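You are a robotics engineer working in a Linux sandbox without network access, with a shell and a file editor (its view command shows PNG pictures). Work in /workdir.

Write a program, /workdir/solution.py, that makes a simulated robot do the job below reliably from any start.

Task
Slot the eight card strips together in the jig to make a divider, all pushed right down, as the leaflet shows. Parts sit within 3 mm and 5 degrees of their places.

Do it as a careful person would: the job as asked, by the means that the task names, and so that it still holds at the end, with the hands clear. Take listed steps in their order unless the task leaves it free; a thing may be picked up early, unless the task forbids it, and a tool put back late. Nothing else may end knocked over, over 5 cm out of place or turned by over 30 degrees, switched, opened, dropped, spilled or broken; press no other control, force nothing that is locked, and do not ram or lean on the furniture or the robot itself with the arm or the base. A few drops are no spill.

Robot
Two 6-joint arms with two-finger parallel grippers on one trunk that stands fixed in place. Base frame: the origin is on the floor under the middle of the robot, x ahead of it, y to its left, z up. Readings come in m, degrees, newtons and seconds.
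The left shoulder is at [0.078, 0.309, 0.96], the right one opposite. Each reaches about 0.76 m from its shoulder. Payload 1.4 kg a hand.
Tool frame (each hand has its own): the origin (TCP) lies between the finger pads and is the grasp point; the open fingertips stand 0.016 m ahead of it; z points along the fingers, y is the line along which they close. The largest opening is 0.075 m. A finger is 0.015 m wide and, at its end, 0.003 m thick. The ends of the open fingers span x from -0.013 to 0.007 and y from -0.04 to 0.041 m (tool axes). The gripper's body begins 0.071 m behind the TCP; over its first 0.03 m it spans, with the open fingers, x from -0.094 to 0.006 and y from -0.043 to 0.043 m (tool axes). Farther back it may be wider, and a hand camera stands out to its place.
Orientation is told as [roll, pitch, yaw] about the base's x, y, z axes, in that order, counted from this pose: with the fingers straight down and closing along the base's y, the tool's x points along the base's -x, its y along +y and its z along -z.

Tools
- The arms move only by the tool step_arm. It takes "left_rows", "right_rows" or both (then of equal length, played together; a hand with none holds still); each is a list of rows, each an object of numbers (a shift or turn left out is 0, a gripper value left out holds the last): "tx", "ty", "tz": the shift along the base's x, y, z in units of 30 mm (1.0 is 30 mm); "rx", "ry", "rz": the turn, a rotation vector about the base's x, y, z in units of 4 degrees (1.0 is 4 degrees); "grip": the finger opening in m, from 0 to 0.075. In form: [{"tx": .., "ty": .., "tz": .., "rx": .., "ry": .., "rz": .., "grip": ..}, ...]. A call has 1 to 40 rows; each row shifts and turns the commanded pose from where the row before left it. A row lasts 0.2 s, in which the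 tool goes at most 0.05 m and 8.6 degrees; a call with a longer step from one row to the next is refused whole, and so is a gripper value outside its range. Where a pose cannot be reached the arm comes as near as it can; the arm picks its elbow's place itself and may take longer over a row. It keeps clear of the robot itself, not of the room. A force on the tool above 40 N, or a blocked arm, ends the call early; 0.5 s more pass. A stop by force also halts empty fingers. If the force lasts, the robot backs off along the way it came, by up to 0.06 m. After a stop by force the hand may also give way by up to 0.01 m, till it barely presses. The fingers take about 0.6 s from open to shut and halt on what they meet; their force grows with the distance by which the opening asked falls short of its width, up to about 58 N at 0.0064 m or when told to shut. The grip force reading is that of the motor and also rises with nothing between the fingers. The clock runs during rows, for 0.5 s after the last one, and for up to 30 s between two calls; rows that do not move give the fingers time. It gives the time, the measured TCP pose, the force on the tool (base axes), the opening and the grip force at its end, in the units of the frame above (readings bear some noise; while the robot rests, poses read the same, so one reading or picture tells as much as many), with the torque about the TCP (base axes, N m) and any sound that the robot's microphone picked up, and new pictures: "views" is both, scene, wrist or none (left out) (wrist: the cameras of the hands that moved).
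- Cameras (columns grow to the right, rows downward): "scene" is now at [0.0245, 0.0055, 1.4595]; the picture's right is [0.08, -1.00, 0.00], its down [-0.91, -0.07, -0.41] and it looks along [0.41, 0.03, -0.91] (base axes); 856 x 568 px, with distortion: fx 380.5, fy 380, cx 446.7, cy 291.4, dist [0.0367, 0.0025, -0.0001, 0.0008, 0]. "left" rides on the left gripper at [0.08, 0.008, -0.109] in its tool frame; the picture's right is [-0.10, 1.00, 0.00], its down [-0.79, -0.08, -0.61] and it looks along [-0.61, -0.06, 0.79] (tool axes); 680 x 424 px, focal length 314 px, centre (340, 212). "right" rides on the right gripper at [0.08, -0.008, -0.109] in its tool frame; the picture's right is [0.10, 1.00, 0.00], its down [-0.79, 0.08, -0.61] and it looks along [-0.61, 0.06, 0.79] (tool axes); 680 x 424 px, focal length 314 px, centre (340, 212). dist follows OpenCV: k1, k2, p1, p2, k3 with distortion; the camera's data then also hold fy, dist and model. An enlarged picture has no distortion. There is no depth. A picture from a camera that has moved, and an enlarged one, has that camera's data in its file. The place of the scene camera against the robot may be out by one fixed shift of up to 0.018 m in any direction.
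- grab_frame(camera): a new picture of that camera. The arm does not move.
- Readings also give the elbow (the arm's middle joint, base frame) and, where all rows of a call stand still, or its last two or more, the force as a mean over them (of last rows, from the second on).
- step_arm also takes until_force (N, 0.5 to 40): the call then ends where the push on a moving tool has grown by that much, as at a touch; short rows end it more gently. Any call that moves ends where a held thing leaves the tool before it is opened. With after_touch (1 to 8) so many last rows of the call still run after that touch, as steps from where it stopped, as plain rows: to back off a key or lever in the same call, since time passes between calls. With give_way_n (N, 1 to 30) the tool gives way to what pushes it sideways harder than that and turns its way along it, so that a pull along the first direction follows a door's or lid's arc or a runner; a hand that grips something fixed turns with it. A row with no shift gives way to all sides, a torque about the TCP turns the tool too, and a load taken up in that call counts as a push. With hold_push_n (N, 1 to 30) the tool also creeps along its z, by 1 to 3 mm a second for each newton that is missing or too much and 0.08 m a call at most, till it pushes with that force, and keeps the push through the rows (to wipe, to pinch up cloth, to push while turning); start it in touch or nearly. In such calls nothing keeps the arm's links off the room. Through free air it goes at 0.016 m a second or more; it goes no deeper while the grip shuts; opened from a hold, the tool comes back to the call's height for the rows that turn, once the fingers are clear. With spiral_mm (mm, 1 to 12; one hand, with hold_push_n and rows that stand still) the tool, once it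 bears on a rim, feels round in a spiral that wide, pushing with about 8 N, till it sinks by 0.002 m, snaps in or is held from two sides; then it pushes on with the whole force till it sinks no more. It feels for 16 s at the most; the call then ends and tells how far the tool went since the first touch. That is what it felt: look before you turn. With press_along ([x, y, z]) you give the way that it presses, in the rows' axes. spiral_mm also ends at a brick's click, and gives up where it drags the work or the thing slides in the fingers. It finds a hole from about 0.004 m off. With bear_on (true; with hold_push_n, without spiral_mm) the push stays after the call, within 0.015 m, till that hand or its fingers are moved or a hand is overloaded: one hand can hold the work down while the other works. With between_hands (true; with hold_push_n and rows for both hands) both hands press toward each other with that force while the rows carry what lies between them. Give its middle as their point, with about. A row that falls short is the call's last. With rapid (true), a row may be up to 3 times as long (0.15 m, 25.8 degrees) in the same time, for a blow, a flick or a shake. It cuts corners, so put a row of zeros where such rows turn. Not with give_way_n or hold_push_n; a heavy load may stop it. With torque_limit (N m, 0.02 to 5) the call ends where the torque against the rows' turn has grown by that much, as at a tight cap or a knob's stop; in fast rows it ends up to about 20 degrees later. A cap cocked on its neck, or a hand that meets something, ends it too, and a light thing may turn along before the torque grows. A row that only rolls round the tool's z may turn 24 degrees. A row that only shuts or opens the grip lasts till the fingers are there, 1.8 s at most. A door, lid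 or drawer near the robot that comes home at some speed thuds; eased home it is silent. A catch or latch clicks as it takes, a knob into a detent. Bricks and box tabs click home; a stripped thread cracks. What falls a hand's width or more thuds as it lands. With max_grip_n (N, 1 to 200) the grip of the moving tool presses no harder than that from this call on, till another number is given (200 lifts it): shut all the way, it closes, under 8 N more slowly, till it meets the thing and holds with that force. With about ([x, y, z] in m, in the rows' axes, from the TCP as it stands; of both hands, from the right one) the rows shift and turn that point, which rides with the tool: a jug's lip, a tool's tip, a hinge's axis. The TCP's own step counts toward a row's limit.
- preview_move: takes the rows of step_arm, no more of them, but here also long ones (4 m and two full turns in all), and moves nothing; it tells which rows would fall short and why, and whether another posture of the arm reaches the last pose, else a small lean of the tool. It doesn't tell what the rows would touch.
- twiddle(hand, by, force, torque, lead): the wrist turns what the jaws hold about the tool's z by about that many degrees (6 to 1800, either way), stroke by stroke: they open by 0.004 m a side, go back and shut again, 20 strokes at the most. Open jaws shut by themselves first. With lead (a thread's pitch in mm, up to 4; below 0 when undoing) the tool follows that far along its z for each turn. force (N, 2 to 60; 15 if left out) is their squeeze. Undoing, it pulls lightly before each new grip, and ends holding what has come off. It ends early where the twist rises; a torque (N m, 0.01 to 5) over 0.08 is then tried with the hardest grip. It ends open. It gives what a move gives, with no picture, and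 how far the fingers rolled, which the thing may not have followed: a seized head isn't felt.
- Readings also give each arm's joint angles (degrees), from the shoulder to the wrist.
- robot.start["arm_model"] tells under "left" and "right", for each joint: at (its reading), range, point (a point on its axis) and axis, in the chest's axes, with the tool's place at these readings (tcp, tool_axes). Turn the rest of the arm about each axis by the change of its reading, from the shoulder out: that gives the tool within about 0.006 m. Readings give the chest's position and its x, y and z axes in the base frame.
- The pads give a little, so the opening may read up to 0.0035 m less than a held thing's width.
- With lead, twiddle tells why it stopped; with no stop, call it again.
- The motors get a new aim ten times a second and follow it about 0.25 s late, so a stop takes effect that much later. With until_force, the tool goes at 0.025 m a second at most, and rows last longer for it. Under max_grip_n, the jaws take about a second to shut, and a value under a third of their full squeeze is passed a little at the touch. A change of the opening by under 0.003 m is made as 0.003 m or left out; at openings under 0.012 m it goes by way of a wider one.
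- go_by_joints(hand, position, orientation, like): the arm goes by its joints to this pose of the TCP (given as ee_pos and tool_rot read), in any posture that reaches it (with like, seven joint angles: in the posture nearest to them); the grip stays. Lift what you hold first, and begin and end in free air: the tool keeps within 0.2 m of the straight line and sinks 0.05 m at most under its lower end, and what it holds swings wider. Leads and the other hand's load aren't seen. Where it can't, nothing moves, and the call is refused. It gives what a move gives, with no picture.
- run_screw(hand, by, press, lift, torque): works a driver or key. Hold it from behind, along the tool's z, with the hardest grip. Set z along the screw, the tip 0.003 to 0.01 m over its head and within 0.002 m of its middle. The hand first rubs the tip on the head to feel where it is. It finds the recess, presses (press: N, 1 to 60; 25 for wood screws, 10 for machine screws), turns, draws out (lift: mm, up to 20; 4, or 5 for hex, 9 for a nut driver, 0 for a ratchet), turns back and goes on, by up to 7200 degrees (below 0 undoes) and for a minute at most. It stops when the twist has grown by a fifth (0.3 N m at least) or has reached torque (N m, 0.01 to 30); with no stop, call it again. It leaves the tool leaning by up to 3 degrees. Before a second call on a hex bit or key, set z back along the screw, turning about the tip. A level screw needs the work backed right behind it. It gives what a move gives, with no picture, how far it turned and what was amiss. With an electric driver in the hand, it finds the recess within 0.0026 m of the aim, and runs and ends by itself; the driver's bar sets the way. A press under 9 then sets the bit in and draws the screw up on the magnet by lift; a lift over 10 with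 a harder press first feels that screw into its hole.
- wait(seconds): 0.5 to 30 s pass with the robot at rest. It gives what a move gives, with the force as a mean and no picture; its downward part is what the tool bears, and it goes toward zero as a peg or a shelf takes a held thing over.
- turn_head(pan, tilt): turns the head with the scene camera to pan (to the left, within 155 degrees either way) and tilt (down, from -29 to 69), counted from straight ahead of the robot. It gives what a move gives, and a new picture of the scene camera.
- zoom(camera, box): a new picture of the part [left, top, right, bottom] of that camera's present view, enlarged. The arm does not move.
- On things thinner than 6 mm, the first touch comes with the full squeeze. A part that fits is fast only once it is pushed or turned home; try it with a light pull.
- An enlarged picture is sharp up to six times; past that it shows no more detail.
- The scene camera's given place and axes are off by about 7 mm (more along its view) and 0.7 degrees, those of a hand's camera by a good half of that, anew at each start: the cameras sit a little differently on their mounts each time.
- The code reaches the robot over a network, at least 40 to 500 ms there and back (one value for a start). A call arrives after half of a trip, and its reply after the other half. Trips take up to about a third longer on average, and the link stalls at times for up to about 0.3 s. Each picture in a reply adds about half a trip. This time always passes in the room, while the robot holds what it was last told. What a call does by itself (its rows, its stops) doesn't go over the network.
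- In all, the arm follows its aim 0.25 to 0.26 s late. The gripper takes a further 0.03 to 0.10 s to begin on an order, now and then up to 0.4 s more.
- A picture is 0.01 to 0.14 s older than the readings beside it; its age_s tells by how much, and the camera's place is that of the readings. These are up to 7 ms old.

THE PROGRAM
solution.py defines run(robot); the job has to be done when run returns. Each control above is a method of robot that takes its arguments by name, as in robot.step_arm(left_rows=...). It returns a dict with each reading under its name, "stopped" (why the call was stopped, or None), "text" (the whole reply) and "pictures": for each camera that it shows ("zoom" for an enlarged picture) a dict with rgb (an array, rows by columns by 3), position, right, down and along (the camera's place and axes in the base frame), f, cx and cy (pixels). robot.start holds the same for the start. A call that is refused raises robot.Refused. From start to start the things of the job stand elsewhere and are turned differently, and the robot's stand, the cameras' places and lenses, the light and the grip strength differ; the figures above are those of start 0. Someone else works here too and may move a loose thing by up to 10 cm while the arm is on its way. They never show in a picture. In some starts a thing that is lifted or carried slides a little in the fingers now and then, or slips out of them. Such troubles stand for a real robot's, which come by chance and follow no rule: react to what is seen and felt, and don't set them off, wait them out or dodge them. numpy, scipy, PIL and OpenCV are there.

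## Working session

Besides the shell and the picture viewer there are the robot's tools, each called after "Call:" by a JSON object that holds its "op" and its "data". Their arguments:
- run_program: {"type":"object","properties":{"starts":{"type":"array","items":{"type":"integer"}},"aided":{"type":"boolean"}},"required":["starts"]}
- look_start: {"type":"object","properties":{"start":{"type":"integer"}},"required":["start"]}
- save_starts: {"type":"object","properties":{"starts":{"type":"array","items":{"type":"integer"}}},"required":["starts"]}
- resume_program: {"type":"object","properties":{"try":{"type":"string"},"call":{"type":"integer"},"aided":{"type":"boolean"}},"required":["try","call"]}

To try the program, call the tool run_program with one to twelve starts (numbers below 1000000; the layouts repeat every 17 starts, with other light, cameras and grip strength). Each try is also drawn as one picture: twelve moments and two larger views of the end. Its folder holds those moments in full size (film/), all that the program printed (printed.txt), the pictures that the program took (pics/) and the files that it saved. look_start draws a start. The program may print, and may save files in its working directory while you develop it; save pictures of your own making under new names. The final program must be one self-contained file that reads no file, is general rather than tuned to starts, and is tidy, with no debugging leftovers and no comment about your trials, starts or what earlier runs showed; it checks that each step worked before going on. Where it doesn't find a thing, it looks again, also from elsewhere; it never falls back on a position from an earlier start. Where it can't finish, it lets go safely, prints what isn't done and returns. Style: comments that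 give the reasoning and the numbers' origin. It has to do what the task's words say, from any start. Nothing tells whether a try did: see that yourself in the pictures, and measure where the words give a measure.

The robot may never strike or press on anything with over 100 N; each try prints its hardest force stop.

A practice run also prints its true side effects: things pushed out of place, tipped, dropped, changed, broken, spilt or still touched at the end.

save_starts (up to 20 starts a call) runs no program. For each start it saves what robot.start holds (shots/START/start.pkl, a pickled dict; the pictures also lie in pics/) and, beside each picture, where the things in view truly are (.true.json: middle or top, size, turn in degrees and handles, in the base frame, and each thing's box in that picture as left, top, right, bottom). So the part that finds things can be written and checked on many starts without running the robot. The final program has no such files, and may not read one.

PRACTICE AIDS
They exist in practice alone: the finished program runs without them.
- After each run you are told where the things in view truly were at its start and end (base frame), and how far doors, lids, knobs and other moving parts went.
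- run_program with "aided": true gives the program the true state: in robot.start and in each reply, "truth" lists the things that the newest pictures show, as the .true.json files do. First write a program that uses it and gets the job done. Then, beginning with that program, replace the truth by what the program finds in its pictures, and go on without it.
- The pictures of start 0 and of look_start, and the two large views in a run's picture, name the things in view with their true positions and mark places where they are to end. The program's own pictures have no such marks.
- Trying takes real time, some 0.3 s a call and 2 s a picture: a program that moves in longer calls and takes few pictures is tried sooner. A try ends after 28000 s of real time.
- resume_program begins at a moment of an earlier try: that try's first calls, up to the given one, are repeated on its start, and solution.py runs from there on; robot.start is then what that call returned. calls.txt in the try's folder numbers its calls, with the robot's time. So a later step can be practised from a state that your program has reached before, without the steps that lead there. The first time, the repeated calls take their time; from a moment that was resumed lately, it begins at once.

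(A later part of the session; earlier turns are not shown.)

```bash
cd /workdir && ls && wc -l src/*.py dev/*.py && cat build.sh && cat src/p1_geometry.py src/p2_shapes.py
```

```text
__pycache__
build.sh
dev
pics
runs
shots
solution.py
src
src_v1
src_v2
start0
view
   102 src/p1_geometry.py
   146 src/p2_shapes.py
   316 src/p3_vision.py
   252 src/p4_arm.py
   544 src/p5_job.py
    29 dev/base.py
    21 dev/dbg.py
    19 dev/dbg2.py
    27 dev/e1.py
    42 dev/e2.py
    56 dev/e3.py
    30 dev/e4.py
    27 dev/e5.py
    32 dev/e6.py
    33 dev/geo.py
    76 dev/hook.py
    73 dev/kin.py
     5 dev/lib.py
    25 dev/patch1.py
    25 dev/patch2.py
    29 dev/replay.py
    20 dev/stats.py
     9 dev/t_block.py
    32 dev/t_cal.py
    22 dev/t_det.py
    15 dev/t_edge.py
    43 dev/t_eval.py
    58 dev/t_fin.py
    21 dev/t_id.py
    11 dev/t_id2.py
    10 dev/t_id3.py
    12 dev/t_id4.py
    18 dev/t_id5.py
    17 dev/t_kin.py
    19 dev/t_lay.py
    43 dev/t_mock.py
    36 dev/t_reach.py
    26 dev/t_reach2.py
    51 dev/t_seq.py
    64 dev/t_shape.py
    18 dev/t_sl.py
    14 dev/t_tilt.py
    18 dev/t_v1.py
    33 dev/t_v2.py
   275 dev/vis.py
  2794 total
#!/bin/bash
cd /workdir
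cat src/p1_geometry.py src/p2_shapes.py src/p3_vision.py src/p4_arm.py src/p5_job.py dev/hook.py > solution.py
python -m py_compile solution.py && echo built
"""Slots eight card strips together in a jig to make a divider.

The strips with their slots up go into the jig's rails first, then those with their slots down go
across them. The arms know their own pose only to a centimetre and some degrees, and a slot's mouth
forgives under 3 mm, so each grip and each entry is lined up by sight: solid models of the jig, the
racks, the strips and the fingers are fitted to the edges in the head's and the hand's pictures.

Poses are 4 x 4 matrices in metres in the base frame; angles are in degrees; shapes are given in mm.
"""
from collections import namedtuple
from itertools import product

import cv2
import numpy as np
from scipy.ndimage import gaussian_filter1d
from scipy.spatial.transform import Rotation

MM = 1e-3
X, Y, Z = np.eye(3)


class Trouble(Exception):
    """A step has not worked; the text says what was seen or felt."""


# ---------------------------------------------------------------------------------------------------
# Poses
# ---------------------------------------------------------------------------------------------------

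def unit(v):
    v = np.asarray(v, float)
    return v / np.linalg.norm(v, axis=-1, keepdims=True)


def wrap(degrees):
    return (degrees + 180.0) % 360.0 - 180.0


def pose(R=None, p=(0, 0, 0)):
    T = np.eye(4)
    if R is not None:
        T[:3, :3] = R
    T[:3, 3] = p
    return T


def turn(axis, degrees):
    return Rotation.from_rotvec(axis * np.radians(degrees)).as_matrix()


def shift(x=0.0, y=0.0, z=0.0):
    return pose(None, (x, y, z))


def level(x, y, z, yaw):
    return pose(turn(Z, yaw), (x, y, z))


def yaw_of(T):
    return np.degrees(np.arctan2(T[1, 0], T[0, 0]))


def inv(T):
    return pose(T[:3, :3].T, -T[:3, :3].T @ T[:3, 3])


def carry(T, points):
    return np.asarray(points) @ T[:3, :3].T + T[:3, 3]


def twist(d):
    """The pose of a shift d[:3] and a rotation vector d[3:] (radians)."""
    return pose(Rotation.from_rotvec(d[3:]).as_matrix(), d[:3])


def untwist(T):
    return np.r_[T[:3, 3], Rotation.from_matrix(T[:3, :3]).as_rotvec()]


def difference(A, B):
    """The shift and the rotation vector (radians), in base axes, that take pose A to pose B."""
    return np.r_[B[:3, 3] - A[:3, 3], Rotation.from_matrix(B[:3, :3] @ A[:3, :3].T).as_rotvec()]


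def moved(T, d):
    """Pose T after such a difference."""
    return pose(Rotation.from_rotvec(d[3:]).as_matrix() @ T[:3, :3], T[:3, 3] + d[:3])


class Frame:
    """A pose relative to a parent frame, with the convex pieces of the body that it carries."""

    def __init__(self, T, parent=None, shape=()):
        self.T, self.parent, self.shape = np.array(T, float), parent, shape

    def world(self):
        return self.T if self.parent is None else self.parent.world() @ self.T

    def chain(self):
        return [self] + (self.parent.chain() if self.parent else [])


# ---------------------------------------------------------------------------------------------------
# Shapes and colours, measured in the cameras' pictures
# ---------------------------------------------------------------------------------------------------

TABLE = 0.74                                # height of the table top
COLOURS = dict(table=(200, 196, 190), wood=(170, 126, 72), card=(160, 122, 72), green=(58, 104, 68),
               blue=(48, 74, 116), grey=(92, 92, 96), finger=(62, 61, 60))
SLOTS = (-82.5, -27.5, 27.5, 82.5)          # along a strip, and along the jig's rails
RACK_SLOTS = (-66.0, -22.0, 22.0, 66.0)
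HALF_LENGTH, HEIGHT, SLOT_DEPTH = 95.6, 55.5, 28.3      # of a strip
PLATE, TEETH_TOP, RAIL_TOP = 18.2, 40.2, 45.8           # the jig's floor, and its rails, over the table
RACK_FLOOR, RACK_TOP = 8.3, 28.3            # where strips stand in a rack, and the top of its combs
JIG_SIZE, RACK_SIZE = (113.8, 107.7), (110.0, 94.8)     # half sizes of the bases


class Piece:
    """A convex solid between two polygons with matching corners (mm)."""

    def __init__(self, first, second, material):
        n = len(first)
        self.vertices = V = np.vstack([first, second]) * MM
        ring = [(i, (i + 1) % n) for i in range(n)]
        self.edges = np.array(ring + [(a + n, b + n) for a, b in ring] + [(i, i + n) for i in range(n)])
        a, b, c = V[np.array([(a, b, a + n) for a, b in ring] + [(0, 1, 2), (n, n + 1, n + 2)]).T]
        normals = unit(np.cross(b - a, c - a))
        self.normals = normals * np.sign(((a - V.mean(0)) * normals).sum(1))[:, None]
        self.offsets = (self.normals * a).sum(1)
        self.material = list(COLOURS).index(material)


def prism(outline, axis, lo, hi, material):
    return Piece(*(np.insert(np.array(outline, float), axis, h, 1) for h in (lo, hi)), material)


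def box(x0, x1, y0, y1, z0, z1, material):
    return prism([(x0, y0), (x1, y0), (x1, y1), (x0, y1)], 2, z0, z1, material)


def comb(slots, gap, end, root, top, bevel, end_bevel=None):
    """Outlines of the teeth between slots of half width gap; a bevel is (width, height)."""
    outlines = []
    for a, b in zip([-end] + [s + gap for s in slots], [s - gap for s in slots] + [end]):
        (wa, ha), (wb, hb) = (end_bevel if end_bevel and abs(side) == end else bevel for side in (a, b))
        outlines.append([(a, root), (b, root), (b, top - hb), (b - wb, top), (a + wa, top), (a, top - ha)])
    return outlines


def jig_shape():
    """Origin on the table under the middle; x runs from rail to rail, as the lower strips do."""
    x, y = JIG_SIZE
    pieces = [box(-x, x, -y, y, 3.4, PLATE, 'wood')]    # its rounded lower edge shows that high
    for s in (-1, 1):
        wall = [(95.8 * s, PLATE), (110 * s, PLATE), (110 * s, RAIL_TOP), (99 * s, RAIL_TOP), (95.8 * s, TEETH_TOP)]
        pieces.append(prism(wall, 1, -103.7, 103.7, 'green'))
        pieces += [prism(tooth, 0, 86.4 * s, 95.8 * s, 'green') for tooth in comb(SLOTS, 1.7, 103.7, PLATE, TEETH_TOP, (2.1, 4.4))]
    return pieces


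def rack_shape(felt):
    """Origin on the table under the middle; x runs along the strips."""
    x, y = RACK_SIZE
    pieces = [box(-x, x, -y, y, 0, 7, 'wood'), box(3.9 - x, x - 3.9, 3.9 - y, y - 3.9, 6, 7.9, felt)]
    for middle in (-55, 55):
        pieces += [prism(tooth, 0, middle - 8.2, middle + 8.2, 'wood') for tooth in comb(RACK_SLOTS, 1.8, 88, 7, RACK_TOP, (1.9, 5.9))]
    return pieces


def strip_shape(slots_up):
    """Origin at the middle of the lower edge; x runs along the strip, y through it."""
    root, x = HEIGHT - SLOT_DEPTH, HALF_LENGTH
    outlines = [[(-x, root), (x, root), (x, 1), (x - 1, 0), (1 - x, 0), (-x, 1)]]
    outlines += comb(SLOTS, 1.3, x, root, HEIGHT, (2.55, 6.8), (1.2, 2.3))
    return [prism([(u, z if slots_up else HEIGHT - z) for u, z in o], 1, -1.11, 1.11, 'card') for o in outlines]


def finger_shape(side):
    """A finger in the tool's axes with its pad on y = 0, from cuts across it: (z, back x, outer y)."""
    cuts = [(12.4, -2.8, 2.1), (2, -15.2, 4.2), (-10, -25.1, 5.9), (-24, -36.2, 11.1), (-44, -44, 19.7), (-54, -52, 23.5)]
    outlines = []
    for z, back, outer in cuts:
        inner = (0.11 - 0.0417 * z) * side      # the pads lean together towards the tips
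        outlines.append([(back, inner, z), (7.9, inner, z), (7.9, outer * side, z), (back, outer * side, z)])
    return [Piece(a, b, 'finger') for a, b in zip(outlines, outlines[1:])]


LOWER, UPPER = 'lower', 'upper'
STRIP_SHAPES = {LOWER: strip_shape(True), UPPER: strip_shape(False)}


class Strip(Frame):
    """rest is the pose in its seat or in the fingers that it keeps close to."""

    def __init__(self, kind, T, parent):
        super().__init__(T, parent, STRIP_SHAPES[kind])
        self.kind, self.rest = kind, self.T


def ends(T):
    """The lower corners of a strip at pose T."""
    return carry(T, [(-HALF_LENGTH * MM, 0, 0), (HALF_LENGTH * MM, 0, 0)])


class Seat:
    """A place for a strip in a stand, and the strip that is in it.

    rim is the height (mm) over the seat at which a strip is clear of the stand; gates are those at which
    a strip that is off its line is caught.
    """

    def __init__(self, stand, kind, T, rim, *gates):
        self.stand, self.kind, self.T, self.rim, self.gates, self.strip = stand, kind, T, rim, gates, None

    def world(self):
        return self.stand.T @ self.T

    def fill(self):
        self.strip = Strip(self.kind, self.T, self.stand)

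    def miss(self, strip):
        """How far the lower corners of a strip are from their places: along, across and up."""
        corners = ends(inv(self.world()) @ strip.world())
        return corners[corners[:, 0].argsort()] - ends(np.eye(4))


class Stand(Frame):
    """The jig, or the rack with felt of that colour. The blue one holds the strips with their slots up."""

    def __init__(self, name, T):
        super().__init__(T, None, jig_shape() if name == 'jig' else rack_shape(name))
        self.name, self.size = name, np.array(JIG_SIZE if name == 'jig' else RACK_SIZE) * MM
        if name == 'jig':
            self.seats = [Seat(self, LOWER, level(0, s * MM, PLATE * MM, 0), RAIL_TOP - PLATE, TEETH_TOP - PLATE) for s in SLOTS]
            self.seats += [Seat(self, UPPER, level(s * MM, 0, PLATE * MM, 90), HEIGHT, HEIGHT, HEIGHT - SLOT_DEPTH) for s in SLOTS]
        else:
            kind, depth = LOWER if name == 'blue' else UPPER, RACK_TOP - RACK_FLOOR
            self.seats = [Seat(self, kind, shift(0, s * MM, RACK_FLOOR * MM), depth, depth) for s in RACK_SLOTS]

    def filled(self):
        return [seat for seat in self.seats if seat.strip]

    def bodies(self):
        return [self] + [seat.strip for seat in self.filled()]

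    def corners(self, margin=0.0, heights=(0.0,)):
        x, y = self.size + margin
        return np.array([(a * x, b * y, z) for z in heights for a, b in ((-1, -1), (1, -1), (1, 1), (-1, 1))])
```

```bash
cd /workdir && cat src/p3_vision.py
```

```text
# ---------------------------------------------------------------------------------------------------
# Fitting the shapes to the edges in pictures
# ---------------------------------------------------------------------------------------------------

DARK = 25.0     # added before the logarithm, so that the grain of dark faces doesn't pass for edges


def camera_pose(picture):
    axes = np.array([picture['right'], picture['down'], picture['along']], float).T
    return pose(Rotation.from_matrix(axes).as_matrix(), picture['position'])


class View:
    """A picture without lens distortion, and the frame of the camera that took it."""

    def __init__(self, picture, camera):
        rgb = np.asarray(picture['rgb'])
        self.f, centre = picture['f'], np.array([picture['cx'], picture['cy']], float)
        if picture.get('dist') is not None:
            K = np.array([[self.f, 0, centre[0]], [0, picture.get('fy', self.f), centre[1]], [0, 0, 1]])
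            square = K.copy()
            square[1, 1] = self.f
            rgb = cv2.undistort(rgb, K, np.array(picture['dist']), None, square)
        self.centre = centre - 0.5      # the cameras count from a pixel's corner, arrays from its middle
        self.rgb, self.camera = rgb, camera
        self.size = np.array(rgb.shape[1::-1])
        self.log = np.log(rgb.astype(np.float32) + DARK)

    def pixels(self, points):
        """Where points in the camera's own axes show."""
        return self.f * points[..., :2] / np.maximum(points[..., 2:], 1e-3) + self.centre

    def project(self, points):
        return self.pixels(carry(inv(self.camera.world()), points))

    def cast(self, bodies, pixels):
        """The depth, material, face normal and body that the ray of each pixel meets."""
        to_camera = inv(self.camera.world())
        rays = np.c_[(pixels - self.centre) / self.f, np.ones(len(pixels))]
        depth, material = np.full(len(rays), 9.0), np.zeros(len(rays), int)
        normal, owner = np.tile(Z, (len(rays), 1)), np.full(len(rays), -1)
        u, v = pixels.T
        for k, body in enumerate(bodies):
            W = body.world()
            T = to_camera @ W
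            for piece in body.shape:
                corners = self.pixels(carry(T, piece.vertices))
                lo, hi = corners.min(0), corners.max(0)
                near = np.flatnonzero((u >= lo[0]) & (u <= hi[0]) & (v >= lo[1]) & (v <= hi[1]))
                if not len(near):
                    continue
                n = piece.normals @ T[:3, :3].T
                slope = rays[near] @ n.T + 1e-12
                t = (piece.offsets + n @ T[:3, 3]) / slope
                entries = np.where(slope < 0, t, -9)
                face, enter = entries.argmax(1), entries.max(1)
                hit = (enter < np.where(slope > 0, t, 9).min(1)) & (enter > 0) & (enter < depth[near])
                i = near[hit]
                depth[i], material[i], owner[i] = enter[hit], piece.material, k
                normal[i] = piece.normals[face[hit]] @ W[:3, :3].T
        return depth, material, normal, owner


def expected_colour(material, normal):
    """Log colour of faces. The light comes from above: upright ones show 0.58 as bright as level ones."""
    shade = 0.58 + 0.42 * np.clip(normal[:, 2], -0.3, 1)
    return np.log(np.array(list(COLOURS.values()), float)[material] * shade[:, None] + DARK)


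def hue(colour):
    return colour - colour.mean(-1, keepdims=True)


def steps(slope, step, faint):
    """Peaks in rows of colour slopes that are like each row's expected step: their strengths (0 to 1) and
    their places within a pixel. Shading changes all channels alike and is forgiven; a wrong hue is not."""
    contrast = np.linalg.norm(step, axis=1, keepdims=True) + 1e-9
    way = (step / contrast).astype(np.float32)[:, None]
    along = (slope * way).sum(2)
    wrong = np.linalg.norm(hue(slope - along[..., None] * way)[:, 2:-2], axis=2)
    left, mid, right = along[:, 1:-3], along[:, 2:-2], along[:, 3:-1]
    strength = np.tanh(mid / (faint + 0.05 * contrast)) ** 2 * np.exp(-(wrong / (0.3 * abs(mid) + 0.01)) ** 2)
    fraction = 0.5 * (left - right) / np.minimum(left - 2 * mid + right, -1e-6)
    return np.where((mid > left) & (mid >= right) & (mid > 0.02), [strength, fraction], 0).astype(np.float32)


# A view, the bodies whose edges are looked for in it, and those that only hide them.
Sight = namedtuple('Sight', 'view bodies blockers')


class Edges:
    """Points on the edges that a view should show, with what the picture holds within reach pixels across each."""

    def __init__(self, sight, reach=3, spacing=7.0):
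        self.view, self.bodies, self.reach = sight.view, list(sight.bodies), reach
        points, owner, tangent = self.sample(spacing)
        pixel, across = self.view.pixels(points), tangent @ np.array([[0.0, 1.0], [-1.0, 0.0]])
        solids = self.bodies + list(sight.blockers)

        # An edge shows where its own body lies on one side, nothing in front, and the two faces differ.
        (d0, m0, n0, o0), (d1, m1, n1, o1) = (self.view.cast(solids, pixel + s * across) for s in (-0.25, 0.25))
        depth, apart = points[:, 2], abs(d0 - d1) > 8 * MM
        own = ((abs(d0 - depth) < 1.5 * MM) & (o0 == owner)) | ((abs(d1 - depth) < 1.5 * MM) & (o1 == owner))
        keep = own & (np.minimum(d0, d1) > depth - 2.5 * MM) & ((m0 != m1) | ((n0 * n1).sum(1) < 0.99) | apart)
        points, owner, tangent, pixel, across, apart = (a[keep] for a in (points, owner, tangent, pixel, across, apart))

        # A face under two pixels wide blurs away, so the colours are those a little off the edge.
        before, after = (expected_colour(*self.view.cast(solids, pixel + s * across)[1:3]) for s in (-1.3, 1.3))
        step = after - before
        # Shadows decide whether a strip is lighter or darker than the card or wood behind it.
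        either = apart & np.array([isinstance(b, Strip) for b in self.bodies])[owner] & (np.linalg.norm(hue(step), axis=1) < 0.15)
        step[either] = 0.2
        keep = np.linalg.norm(step, axis=1) > 0.3
        self.owner, self.pixel, self.across = owner[keep], pixel[keep], across[keep]
        self.points = carry(self.view.camera.world(), points[keep])
        self.peak, self.place = self.respond(tangent[keep], step[keep], either[keep])

    def sample(self, spacing):
        """Points along all edges of the bodies (camera axes), evenly spaced in the picture."""
        to_camera = inv(self.view.camera.world())
        ends = [carry(to_camera @ b.world(), np.vstack([p.vertices[p.edges] for p in b.shape])) for b in self.bodies]
        owner, ends = np.repeat(np.arange(len(ends)), [len(e) for e in ends]), np.vstack(ends)
        ahead = ends[:, :, 2].max(1) > 0.04
        for a in (0, 1):    # cut edges off 3 cm before the camera
            near = ahead & (ends[:, a, 2] < 0.03)
            p, q = ends[near, a], ends[near, 1 - a]
            ends[near, a] = p + (q - p) * ((0.03 - p[:, 2]) / (q[:, 2] - p[:, 2]))[:, None]
        span = np.diff(self.view.pixels(ends), axis=1)[:, 0]
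        length = np.linalg.norm(span, axis=1)
        count = np.where(ahead & (length > 4), np.ceil(length / spacing), 0).astype(int)
        edge = np.repeat(np.arange(len(ends)), count)
        s = (np.arange(len(edge)) - np.repeat(np.cumsum(count) - count, count) + 0.5) / count[edge]
        a, b = ends[edge, 0], ends[edge, 1]
        points = a + (b - a) * (s * a[:, 2] / (s * a[:, 2] + (1 - s) * b[:, 2]))[:, None]
        pixel = self.view.pixels(points)
        inside = ((pixel > 3) & (pixel < self.view.size - 4)).all(1)
        edge = edge[inside]
        return points[inside], owner[edge], span[edge] / length[edge, None]

    def respond(self, tangent, step, either):
        """The strength (0 to 1) and the exact place of each colour step of the expected kind."""
        offsets = np.arange(-self.reach - 2, self.reach + 3, dtype=np.float32)
        if not len(step):
            return np.zeros((2, 0, len(offsets) - 4), np.float32)
        line = self.pixel[:, None] + offsets[None, :, None] * self.across[:, None]
        profile = sum(cv2.remap(self.view.log, (line + k * tangent[:, None]).astype(np.float32), None, cv2.INTER_LINEAR,
                                borderMode=cv2.BORDER_REPLICATE) for k in (-1.5, 0, 1.5)) / 3
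        slope = gaussian_filter1d(profile, 0.9, axis=1, order=1)
        plain, other = steps(slope, step, 0.04), steps(hue(slope), hue(step), 0.025)
        # A shadow can take away the step in brightness between two faces, but not that in hue.
        other[0] *= np.linalg.norm(hue(step), axis=1, keepdims=True) > 0.25
        other[:, either] = steps(slope[either], -step[either], 0.04)
        strength, fraction = np.where(plain[0] > other[0], plain, other)
        return strength, offsets[2:-2] + fraction

    def jacobian(self, frames):
        """Pixels across each edge for each of the frames' six small motions in their own axes."""
        C = self.view.camera.world()
        p = carry(inv(C), self.points)
        gradient = np.c_[self.across, -(self.across * p[:, :2]).sum(1) / p[:, 2]] * (self.view.f / p[:, 2:]) @ C[:3, :3].T
        columns = []
        for frame in frames:
            share = np.array([frame in b.chain() for b in self.bodies], float)[self.owner] - (frame in self.view.camera.chain())
            W = frame.world()
            local = gradient @ W[:3, :3]
            columns.append(np.c_[local, np.cross(carry(inv(W), self.points), local)] * share[:, None])
        return np.hstack(columns)

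    def match(self, offset, blur):
        """For points moved across by offset: the weight, place and best strength of the steps near them."""
        w = self.peak * np.exp(-0.5 * ((self.place - offset[:, None]) / blur) ** 2)
        total = w.sum(1)
        return total / (total + 0.15), (w * self.place).sum(1) / (total + 1e-9), w.max(1, initial=0)

    def confirmed(self):
        return self.match(np.zeros(len(self.owner)), 1.2)[2] > 0.2


def tally(edges, *bodies):
    """The share of these bodies' edge points that the pictures confirm, and the number of points."""
    hits = np.concatenate([e.confirmed()[np.array([b in bodies for b in e.bodies])[e.owner]] for e in edges])
    return hits.sum() / max(len(hits), 1), len(hits)


def support(edges):
    """How well the pictures bear a fit out: its confirmed points, less half of the others."""
    return sum((1.5 * e.confirmed() - 0.5).sum() for e in edges)


def outline_share(edges, stand):
    """The confirmed share of the worse pair of sides of a stand's base. Unlike its rows of slots, these
    don't match when the stand has moved by a slot."""
    points, hits = abs(carry(inv(stand.T), edges.points)), edges.confirmed()
    sides = [points[:, k] > stand.size[k] - MM for k in (0, 1)]
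    return min((hits[side].sum() + 1) / (side.sum() + 2) for side in sides)


def fit(sights, free, reaches, tries=3000, expected=None):
    """Moves frames till the bodies' edges lie on those in the pictures; returns each sight's Edges.

    free maps each frame to how far off it may be: six standard deviations in its own axes (mm, degrees).
    They count from where it is now, or from its pose in expected. reaches tells for each round how many
    pixels it looks across; with tries, the first round begins with a search.
    """
    frames, start = list(free), [(expected or {}).get(f, f.T) for f in free]
    sd = np.concatenate([np.r_[np.array(s[:3]) * MM, np.radians(s[3:])] for s in free.values()]) + 1e-9
    for stage, reach in enumerate(reaches):
        wide = stage == 0 and tries
        edges = [Edges(sight, reach, 10.0 if wide else 6.0) for sight in sights]
        J = [e.jacobian(frames) * sd for e in edges]
        gone = np.concatenate([untwist(inv(s) @ f.T) for s, f in zip(start, frames)]) / sd
        guesses = [0 * gone] + (search(edges, J, gone, tries) if wide else [])
        blurs = (3, 2.5, 2, 1.5, 1.5, 1.2, 1.2) if reach > 5 else (1.5, 1.2, 1, 0.8, 0.8)
        _, x = max((refine(edges, J, gone, x, blurs) for x in guesses), key=lambda result: result[0])
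        for frame, d in zip(frames, (x * sd).reshape(-1, 6)):
            frame.T = frame.T @ twist(d)
    return [Edges(sight) for sight in sights]


def refine(edges, J, gone, x, blurs):
    """Weighted least squares from the guess x (standard deviations) on ever sharper edges: score and result."""
    for blur in blurs:
        H, g, score = np.eye(len(x)), -gone, -((gone + x) ** 2).sum()
        for e, j in zip(edges, J):
            weight, place, best = e.match(j @ x, blur)
            weight = weight * 0.3 / blur ** 2       # neighbours on an edge err alike, so each counts for less
            H, g, score = H + j.T @ (j * weight[:, None]), g + j.T @ (weight * place), score + best.sum()
        x = np.linalg.solve(H, g)
    return score, x


def search(edges, J, gone, tries):
    """Random search from blurred to sharp edges; returns the three best distinct guesses."""
    rng, reach = np.random.default_rng(0), edges[0].reach
    peak, J = np.vstack([e.peak for e in edges]), np.vstack(J).astype(np.float32)
    if not len(J):
        return []
    pick = rng.permutation(len(J))[:500]
    share, peak, J = len(J) / len(pick), peak[pick], J[pick]
    rows, gap = np.arange(len(J))[:, None] * (2 * reach + 3), np.arange(2 * reach + 1)
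    metric = J.T @ J / len(J)       # the mean square of pixels that a change of the guess makes
    x = np.vstack([0 * gone, rng.normal(size=(tries, len(gone))) - gone])
    for blur in np.geomspace(max(reach / 6, 2.5), 1.5, 5):
        kernel = np.exp(-0.5 * ((gap[:, None] - gap) / blur) ** 2).astype(np.float32)
        table = np.pad(np.tanh(1.5 * peak @ kernel), ((0, 0), (1, 1))).ravel()
        index = np.clip((J @ x.T.astype(np.float32) + reach + 1.5).astype(int), 0, 2 * reach + 2)
        score = table[index + rows].sum(0) * share - ((x + gone) ** 2).sum(1)
        best = []
        for i in np.argsort(-score)[:300]:
            if len(best) < 10 and all((x[i] - b) @ metric @ (x[i] - b) > 0.5 * blur ** 2 for b in best):
                best.append(x[i])
        spread = np.linalg.cholesky(np.linalg.inv(metric * len(gone) / (2.5 * blur ** 2) + 4 * np.eye(len(gone))))
        around = np.repeat(best, tries // 20, 0)
        x = np.vstack([best, around + rng.normal(size=around.shape) @ spread.T])
    return best[:3]


# ---------------------------------------------------------------------------------------------------
# Finding the jig and the racks anywhere on the table, by their colours
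# ---------------------------------------------------------------------------------------------------

CELL = 5 * MM
MAP_X, MAP_Y = np.arange(0.05, 0.9, CELL), np.arange(-0.75, 0.75, CELL)    # all that the arms can reach


def colour_maps(view):
    """Maps of the table from above, at half the stands' height: how far each cell shows each colour."""
    x, y = np.meshgrid(MAP_X, MAP_Y, indexing='ij')
    pixel = view.project(np.stack([x, y, np.full(x.shape, TABLE + 0.025)], -1)).astype(np.float32)
    rgb = np.log(cv2.remap(cv2.GaussianBlur(view.rgb, (0, 0), 0.8), pixel, None, cv2.INTER_LINEAR) + 8.0)
    # The table is the brightest large thing before the robot; its colour takes the camera's cast out.
    middle = rgb[(abs(x - 0.47) < 0.12) & (abs(y) < 0.5)]
    r, g, b = np.moveaxis(rgb - np.median(middle[middle.sum(1) > np.percentile(middle.sum(1), 65)], axis=0), -1, 0)

    def over(value, lo, hi):
        return np.clip((value - lo) / (hi - lo), 0, 1)
    neutral = 1 - over(np.maximum(abs(r - b), abs(g - r)), 0.12, 0.25)
    return dict(wood=over(r - b, 0.25, 0.45) * over(r - g, 0.0, 0.1), green=over(g - np.maximum(r, b), 0.08, 0.2),
                blue=over(b - r, 0.2, 0.4) * over(b - g, 0.05, 0.15), grey=neutral * over(-g, 0.55, 0.75),
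                table=neutral * over(g, -0.75, -0.45))


def likely_places(maps, name, count=3):
    """The places (x, y, yaw) where the colours look most like the jig or like the rack with that felt."""
    size = JIG_SIZE if name == 'jig' else RACK_SIZE
    grid = np.arange(-0.2, 0.201, CELL) / MM
    scores, yaws = [], np.arange(0, 180, 5)
    for yaw in yaws:
        u, v = abs(np.stack(np.meshgrid(grid, grid, indexing='ij'), -1) @ turn(Z, yaw)[:2, :2]).transpose(2, 0, 1)
        beyond = np.maximum(u - size[0], v - size[1])

        def mean(colour, region):
            return cv2.filter2D(colour.astype(np.float32), -1, (region / region.sum()).astype(np.float32))
        score = 0.7 * mean(maps['table'], (beyond > 10) & (beyond < 30))
        if name == 'jig':
            score += mean(maps['green'], (u > 85) & (beyond < 0)) + 0.5 * mean(maps['wood'] - maps['green'], (u < 75) & (beyond < 0))
        else:
            # Strips hide much of the felt, so a quarter of each colour is enough.
            felt, wood = mean(maps[name], beyond < 0), mean(maps['wood'], beyond < 0)
            score += felt + wood + 2 * np.minimum(np.minimum(felt, wood), 0.25) - 3 * mean(maps['green'], beyond < 0)
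        scores.append(score)
    best, which = np.max(scores, 0), np.argmax(scores, 0)
    places = []
    for _ in range(count):
        i, j = np.unravel_index(best.argmax(), best.shape)
        places.append((MAP_X[i], MAP_Y[j], yaws[which[i, j]]))
        best[np.hypot(MAP_X[:, None] - MAP_X[i], MAP_Y - MAP_Y[j]) < 0.1] = -9
    return places




def front_edge(maps, T):
    """The x of the table's edge before a place on it. The maps lie 25 mm higher, where it shows 1 cm nearer."""
    covered = (maps['table'] + maps['wood'] + maps['green'])[:, abs(MAP_Y - T[1, 3]) < 0.3].clip(0, 1).mean(1)
    return MAP_X[(covered < 0.35) & (MAP_X < T[0, 3] - 0.08)].max(initial=MAP_X[0]) + 0.01
```

```bash
cd /workdir && cat src/p4_arm.py
```

```text
# ---------------------------------------------------------------------------------------------------
# The arms
# ---------------------------------------------------------------------------------------------------

DOWN = np.diag([-1.0, 1.0, -1.0])   # the tool's axes with the fingers straight down, closing along y
JOINTS = [0, 1, 3, 4, 5, 6]         # of the seven listed joints, one stands still
# Friction holds each joint till its aim is about this many degrees off: up to a centimetre at the tool.
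PLAY = np.array([0.45, 1.3, 1.0, 0.85, 0.7, 0.75])
# Swinging the aims to and fro by about the play hardly moves a joint that is right, and draws a wrong one
# in, to about 1 mm at the tool. The signs are those with which the joints go down together.
SWING = np.array([0.48, 1.5, -1.15, 0.95, 0.75, 0.8])
FULL_SWING, FADING_SWING = [1.1, 1.1, -1.1, -1.1], [0.95, 0.95, -0.8, -0.8, 0.0]
CLEAR = TABLE + 0.095               # 2 cm over the strips that stand in the jig


class Chain:
    """Kinematics of an arm: a swivel, three parallel pitch joints, then the wrist's yaw and roll."""

    def __init__(self, model, chest):
        self.q0 = np.array(model['at'])[JOINTS]
        self.lo, self.hi = np.array(model['range'], float)[JOINTS].T
        # A straighter elbow hardly reaches farther, and a wrist near its end may stay degrees short of its aim.
        self.lo[2], self.hi[3] = 23.0, 80.0
        self.point = P = np.array(model['point'])[JOINTS] + chest
        self.axis = A = unit(np.array(model['axis'])[JOINTS])
        R = Rotation.from_matrix(np.array(model['tool_axes']).T).as_matrix()
        self.T0 = pose(R, np.array(model['tcp']) + chest)
        # In its upright plane the arm is three links: upper arm, forearm, and on to where yaw and roll cross.
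        out = np.cross(A[1], Z)
        wrist = P[5] + A[5] * ((P[4] - P[5]) @ A[5])
        flat = np.array([[(p - P[0]) @ out, p[2]] for p in (P[1], P[2], P[3], wrist)])
        links = np.diff(flat, axis=0)
        self.shoulder, self.length = flat[0], np.linalg.norm(links, axis=1)
        self.bend = np.degrees(np.arctan2(links[:, 0], links[:, 1])) - np.cumsum(self.q0[1:4])
        self.wrist = R.T @ (wrist - self.T0[:3, 3])
        self.signs = np.sign([A[0, 2], 1, 1, 1, A[4] @ out, A[5] @ R[:, 2]])
        self.zero = np.zeros(6)
        self.zero = wrap(self.q0 - self.ik(self.T0))

    def links(self, q):
        """How each joint's link has moved from the model's posture."""
        T, result = np.eye(4), []
        for R, p in zip(Rotation.from_rotvec(self.axis * (q - self.q0)[:, None], degrees=True).as_matrix(), self.point):
            T = T @ pose(R, p - R @ p)
            result.append(T)
        return result

    def fk(self, q):
        return self.links(q)[-1] @ self.T0

    def ik(self, T):
        """The joint angles for tool poses (..., 4, 4); NaN where the arm is too short."""
        R, z = T[..., :3, :3], T[..., :3, 2]
        wrist = T[..., :3, 3] + R @ self.wrist
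        dx, dy = wrist[..., 0] - self.point[0, 0], wrist[..., 1] - self.point[0, 1]
        swivel = np.arctan2(dy, dx)
        c, s = np.cos(swivel), np.sin(swivel)
        side = np.stack([-s, c, 0 * c], -1)
        hand = np.arctan2(z[..., 0] * c + z[..., 1] * s, z[..., 2]) % (2 * np.pi)
        a, b, h = self.length
        out = np.hypot(dx, dy) - self.shoulder[0] - h * np.sin(hand)
        up = wrist[..., 2] - self.shoulder[1] - h * np.cos(hand)
        with np.errstate(invalid='ignore'):
            elbow = np.arccos((out * out + up * up - a * a - b * b) / (2 * a * b))
        upper = np.arctan2(out, up) - np.arctan2(b * np.sin(elbow), a + b * np.cos(elbow))
        pitch = np.diff(np.degrees(np.stack([upper, upper + elbow, hand], -1)) - self.bend, prepend=0)
        yaw = np.arcsin(np.clip((z * side).sum(-1), -1, 1))
        roll = np.arctan2((R[..., :, 0] * side).sum(-1), (R[..., :, 1] * side).sum(-1))
        q = np.concatenate([np.degrees(swivel)[..., None], pitch, np.degrees(np.stack([yaw, roll], -1))], -1)
        return wrap(q * self.signs + self.zero)


class Arm:
    """An arm that is told true poses of its tool, as the cameras see them.

    The true pose is taken to be that of the read joint angles plus an offset each, plus one shift for the
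    head camera's misplacement. These nine errors are fitted to the sightings, near and recent ones first.
    """

    def __init__(self, robot, name):
        self.robot, self.name = robot, name
        self.chain = Chain(robot.start['arm_model'][name], np.array(robot.start['chest position']))
        self.errors, self.sightings = np.zeros(9), []
        self.tool, self.held, self.checked = Frame(np.eye(4)), None, False
        self.fingers = [Frame(np.eye(4), self.tool, finger_shape(side)) for side in (-1, 1)]
        self.palm = Frame(np.eye(4), self.tool, [box(-94, 6, -45, 45, -100, -52, 'finger')])
        self.take_in(robot.start)
        self.aim, self.command, self.adrift = self.q, self.read, False
        self.camera = Frame(inv(self.read) @ camera_pose(robot.start['pictures'][name]), self.tool)

    def take_in(self, reply):
        R = Rotation.from_euler('xyz', reply[self.name + '_tool_rot'], degrees=True).as_matrix() @ DOWN
        self.read = pose(R, reply[self.name + '_ee_pos'])
        self.q, self.force = self.chain.ik(self.read), np.array(reply[self.name + '_wrist_force'])
        self.opening = reply[self.name + '_grip_width']
        self.tool.T = self.true_pose(self.q)
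        for side, finger in zip((-1, 1), self.fingers):
            finger.T = shift(y=side * max(self.opening, 2 * MM) / 2)

    # --- True and read poses

    def true_pose(self, q):
        return shift(*self.errors[6:]) @ self.chain.fk(q + self.errors[:6])

    def joints(self, T):
        return self.chain.ik(shift(*-self.errors[6:]) @ T) - self.errors[:6]

    def margin(self, T):
        """Degrees that the tightest joint has left at true poses (..., 4, 4)."""
        q = self.joints(T)
        return np.nan_to_num(np.minimum(q - self.chain.lo, self.chain.hi - q).min(-1), nan=-90.0)

    def record_sighting(self):
        """Learns from the tool's frame as a fit has just left it."""
        here = self.true_pose(self.q)
        slopes = np.c_[np.array([difference(here, self.true_pose(self.q + 0.1 * e)) / 0.1 for e in np.eye(6)]).T, np.eye(6, 3)]
        self.sightings.append((self.q, slopes, difference(here, self.tool.T) + slopes @ self.errors))
        self.calibrate(self.q)

    def calibrate(self, q):
        """Fits the errors for postures near q. Unseen, they are some 2 degrees a joint and 15 mm."""
        H, g = np.diag(1 / np.r_[[2.0] * 6, [15 * MM] * 3] ** 2), np.zeros(9)
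        for age, (there, slopes, seen) in enumerate(reversed(self.sightings)):
            sd = np.r_[[MM] * 3, [np.radians(0.2)] * 3] * (0.15 + 0.7 * min(age, 2) + np.linalg.norm(q - there) / 20)
            H, g = H + slopes.T @ (slopes / sd[:, None] ** 2), g + slopes.T @ (seen / sd ** 2)
        self.errors = np.linalg.solve(H, g)
        self.tool.T = self.true_pose(self.q)

    def outline(self):
        """Rough boxes round the links, the gripper and its camera: what the arm hides from the head."""
        links = self.chain.links(self.q + self.errors[:6])
        shoulder, elbow, wrist = (carry(links[j], self.chain.point[j]) + self.errors[6:] for j in (1, 2, 3))
        side = self.camera.T[1, 3] / MM
        bodies = [Frame(np.eye(4), self.tool, [box(-90, 6, -42, 42, -95, -58, 'finger'), box(-72, -16, -28, 28, -190, -95, 'finger'),
                                               box(70, 100, side - 14, side + 14, -135, -105, 'finger'),
                                               box(-16, 70, side / 2 - 8, side / 2 + 8, -135, -115, 'finger')])]
        # Each link: its ends, how far it stands out beyond the second, and its half thickness (mm).
        for a, b, beyond, r in ((shoulder, elbow, 42, 42), (elbow, wrist, 70, 26), (wrist, carry(self.tool.T, (-0.044, 0, -0.166)), 20, 26)):
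            along = unit(b - a)
            up = unit(np.cross(along, links[2][:3, :3] @ self.chain.axis[2]))
            shape = [box(-r, np.linalg.norm(b - a) / MM + beyond, -r - 5, r + 5, -r, r, 'finger')]
            bodies.append(Frame(pose(np.c_[along, np.cross(up, along), up], a), None, shape))
        return bodies

    # --- Paths, as lists of joint angles

    def straight(self, A, B, step=0.025):
        """Joint angles along the line between two true poses, without the first."""
        d = difference(A, B)
        n = int(max(1, np.ceil(np.linalg.norm(d[:3]) / step), np.ceil(np.degrees(np.linalg.norm(d[3:])) * 0.005 / step)))
        q = self.joints(np.array([moved(A, d * k / n) for k in range(1, n + 1)]))
        if not ((q > self.chain.lo - [0, 0, 13, 0, 0, 0]) & (q < self.chain.hi + [0, 0, 0, 8, 0, 0])).all():
            raise Trouble(f'the {self.name} arm cannot reach along its way')
        return list(q)

    def curved(self, qa, qb):
        """Joint angles that change evenly from qa to qb, raised at the shoulder where the load would hang low."""
        n = int(np.ceil(max(np.linalg.norm(qb - qa) / 5, 1)))
        path = []
        for k in range(1, n + 1):
            q = qa + (qb - qa) * k / n
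            while k < n and self.lowest(self.true_pose(q)) < CLEAR + 0.01:
                q[1] -= 0.3
            path.append(q)
        return path

    def lowest(self, T):
        """The height of the fingertips at tool pose T, or of the lower corners of a held strip."""
        return (ends(T @ self.held.T) if self.held else carry(T, [(0, 0, 0.018)]))[:, 2].min()

    def within_reach(self, T):
        """Pose T, drawn towards the shoulder as far as the joints need."""
        inward = unit((self.chain.point[0] - T[:3, 3]) * [1, 1, 0])
        poses = np.array([shift(*inward * d) @ T for d in np.arange(0, 0.2, 0.005)])
        return poses[np.minimum(self.margin(poses), 3).argmax()]

    # --- Moves

    def send(self, rows):
        """Plays rows, 40 a call. A stop by force or by a lost strip is a Trouble."""
        for first in range(0, len(rows), 40):
            reply = self.robot.step_arm(**{self.name + '_rows': rows[first:first + 40]})
            self.take_in(reply)
            if reply['stopped']:
                # The robot has dropped the rest of the rows, and aims at about where it stands.
                self.aim, self.command, self.adrift = self.q, self.read, True
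                raise Trouble(f'the {self.name} arm was stopped: {reply["stopped"]}')

    def play(self, aims, opening=None):
        """Aims at these joint angles, a row for each, or more where the step is over a row's limits."""
        rows = []
        for q in aims:
            command = self.chain.fk(q)
            d = difference(self.command, command) / np.r_[[0.03] * 3, [np.radians(4)] * 3]
            parts = int(np.ceil(max(np.linalg.norm(d[:3]) / 1.6, np.linalg.norm(d[3:]) / 2.1, 1)))
            rows += [dict(zip(('tx', 'ty', 'tz', 'rx', 'ry', 'rz'), (d / parts).tolist())) for _ in range(parts)]
            self.command, self.aim = command, q
        if opening is not None:
            rows[0]['grip'] = opening
        self.send(rows)

    def follow(self, path, opening=None):
        """Goes through joint angles to within a few mm: each joint is aimed ahead by its play, and that lead
        is taken off at the end, since a joint that is left loaded creeps on."""
        Q = np.array([self.q] + path)
        aims = list(Q[1:] + PLAY * np.clip(np.diff(Q, axis=0) * len(path) / 0.12, -1, 1))
        self.play(aims + [aims[-1]] * 2 + [Q[-1]], opening)

    def line(self, goal, step=0.025):
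        self.follow(self.straight(self.true_pose(self.aim), goal, step))

    def creep(self, goal, step=2 * MM):
        """Goes slowly and straight to a pose, swinging the aims so that friction neither holds it off its
        line nor takes up a push."""
        path = self.straight(self.true_pose(self.aim), goal, step)
        swings = FULL_SWING * int(np.ceil(len(path) / len(FULL_SWING))) + FADING_SWING
        path += [path[-1]] * (len(swings) - len(path))
        self.play([q + SWING * swing for q, swing in zip(path, swings)])

    def settle(self, goal, tolerance=1.5 * MM):
        """In free air: creeps to a pose till points a strip's end away from the tool are within tolerance
        sideways. What is still missed is put down, in part, to the robot's aim not being where it was thought."""
        for _ in range(4):
            self.creep(goal, 4 * MM)
            miss = difference(self.chain.fk(self.aim), self.read)
            gain = 1.0 if self.adrift else 1.5 * MM / max(np.linalg.norm(miss[:3]), 4 * MM)
            self.command, self.adrift = moved(self.command, gain * miss), False
            if np.linalg.norm(miss[:2]) + abs(miss[5]) * HALF_LENGTH * MM < tolerance and abs(miss[2]) < 4 * MM:
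                break
        note('settle', miss, _)

    def travel(self, goal, opening=None):
        """Goes to a pose by way of places over the start and the goal and 3 cm nearer the robot, which keeps
        a carried strip clear of the stands and of the leaflet behind them."""
        def via(T):
            return self.within_reach(shift(x=-0.03, z=max(CLEAR + 0.015 - self.lowest(T), 0)) @ T)
        here = self.tool.T
        path = self.straight(here, via(here))
        self.calibrate(self.joints(via(goal)))
        path += self.curved(path[-1], self.joints(via(goal))) + self.straight(via(goal), goal)
        self.follow(path, opening)
        if self.adrift:
            self.settle(goal, 3 * MM)

    def park(self):
        """Out at the side and high, where the arm hides nothing from the head and is out of the other's way."""
        goal = pose(DOWN, (0.25, 0.43 * np.sign(self.chain.point[0, 1]), 1.0))
        if np.linalg.norm(self.tool.T[:3, 3] - goal[:3, 3]) > 0.05:
            self.travel(goal)

    def grip(self, opening):
        self.send([{'grip': opening}, {'tx': 0.0}])
```

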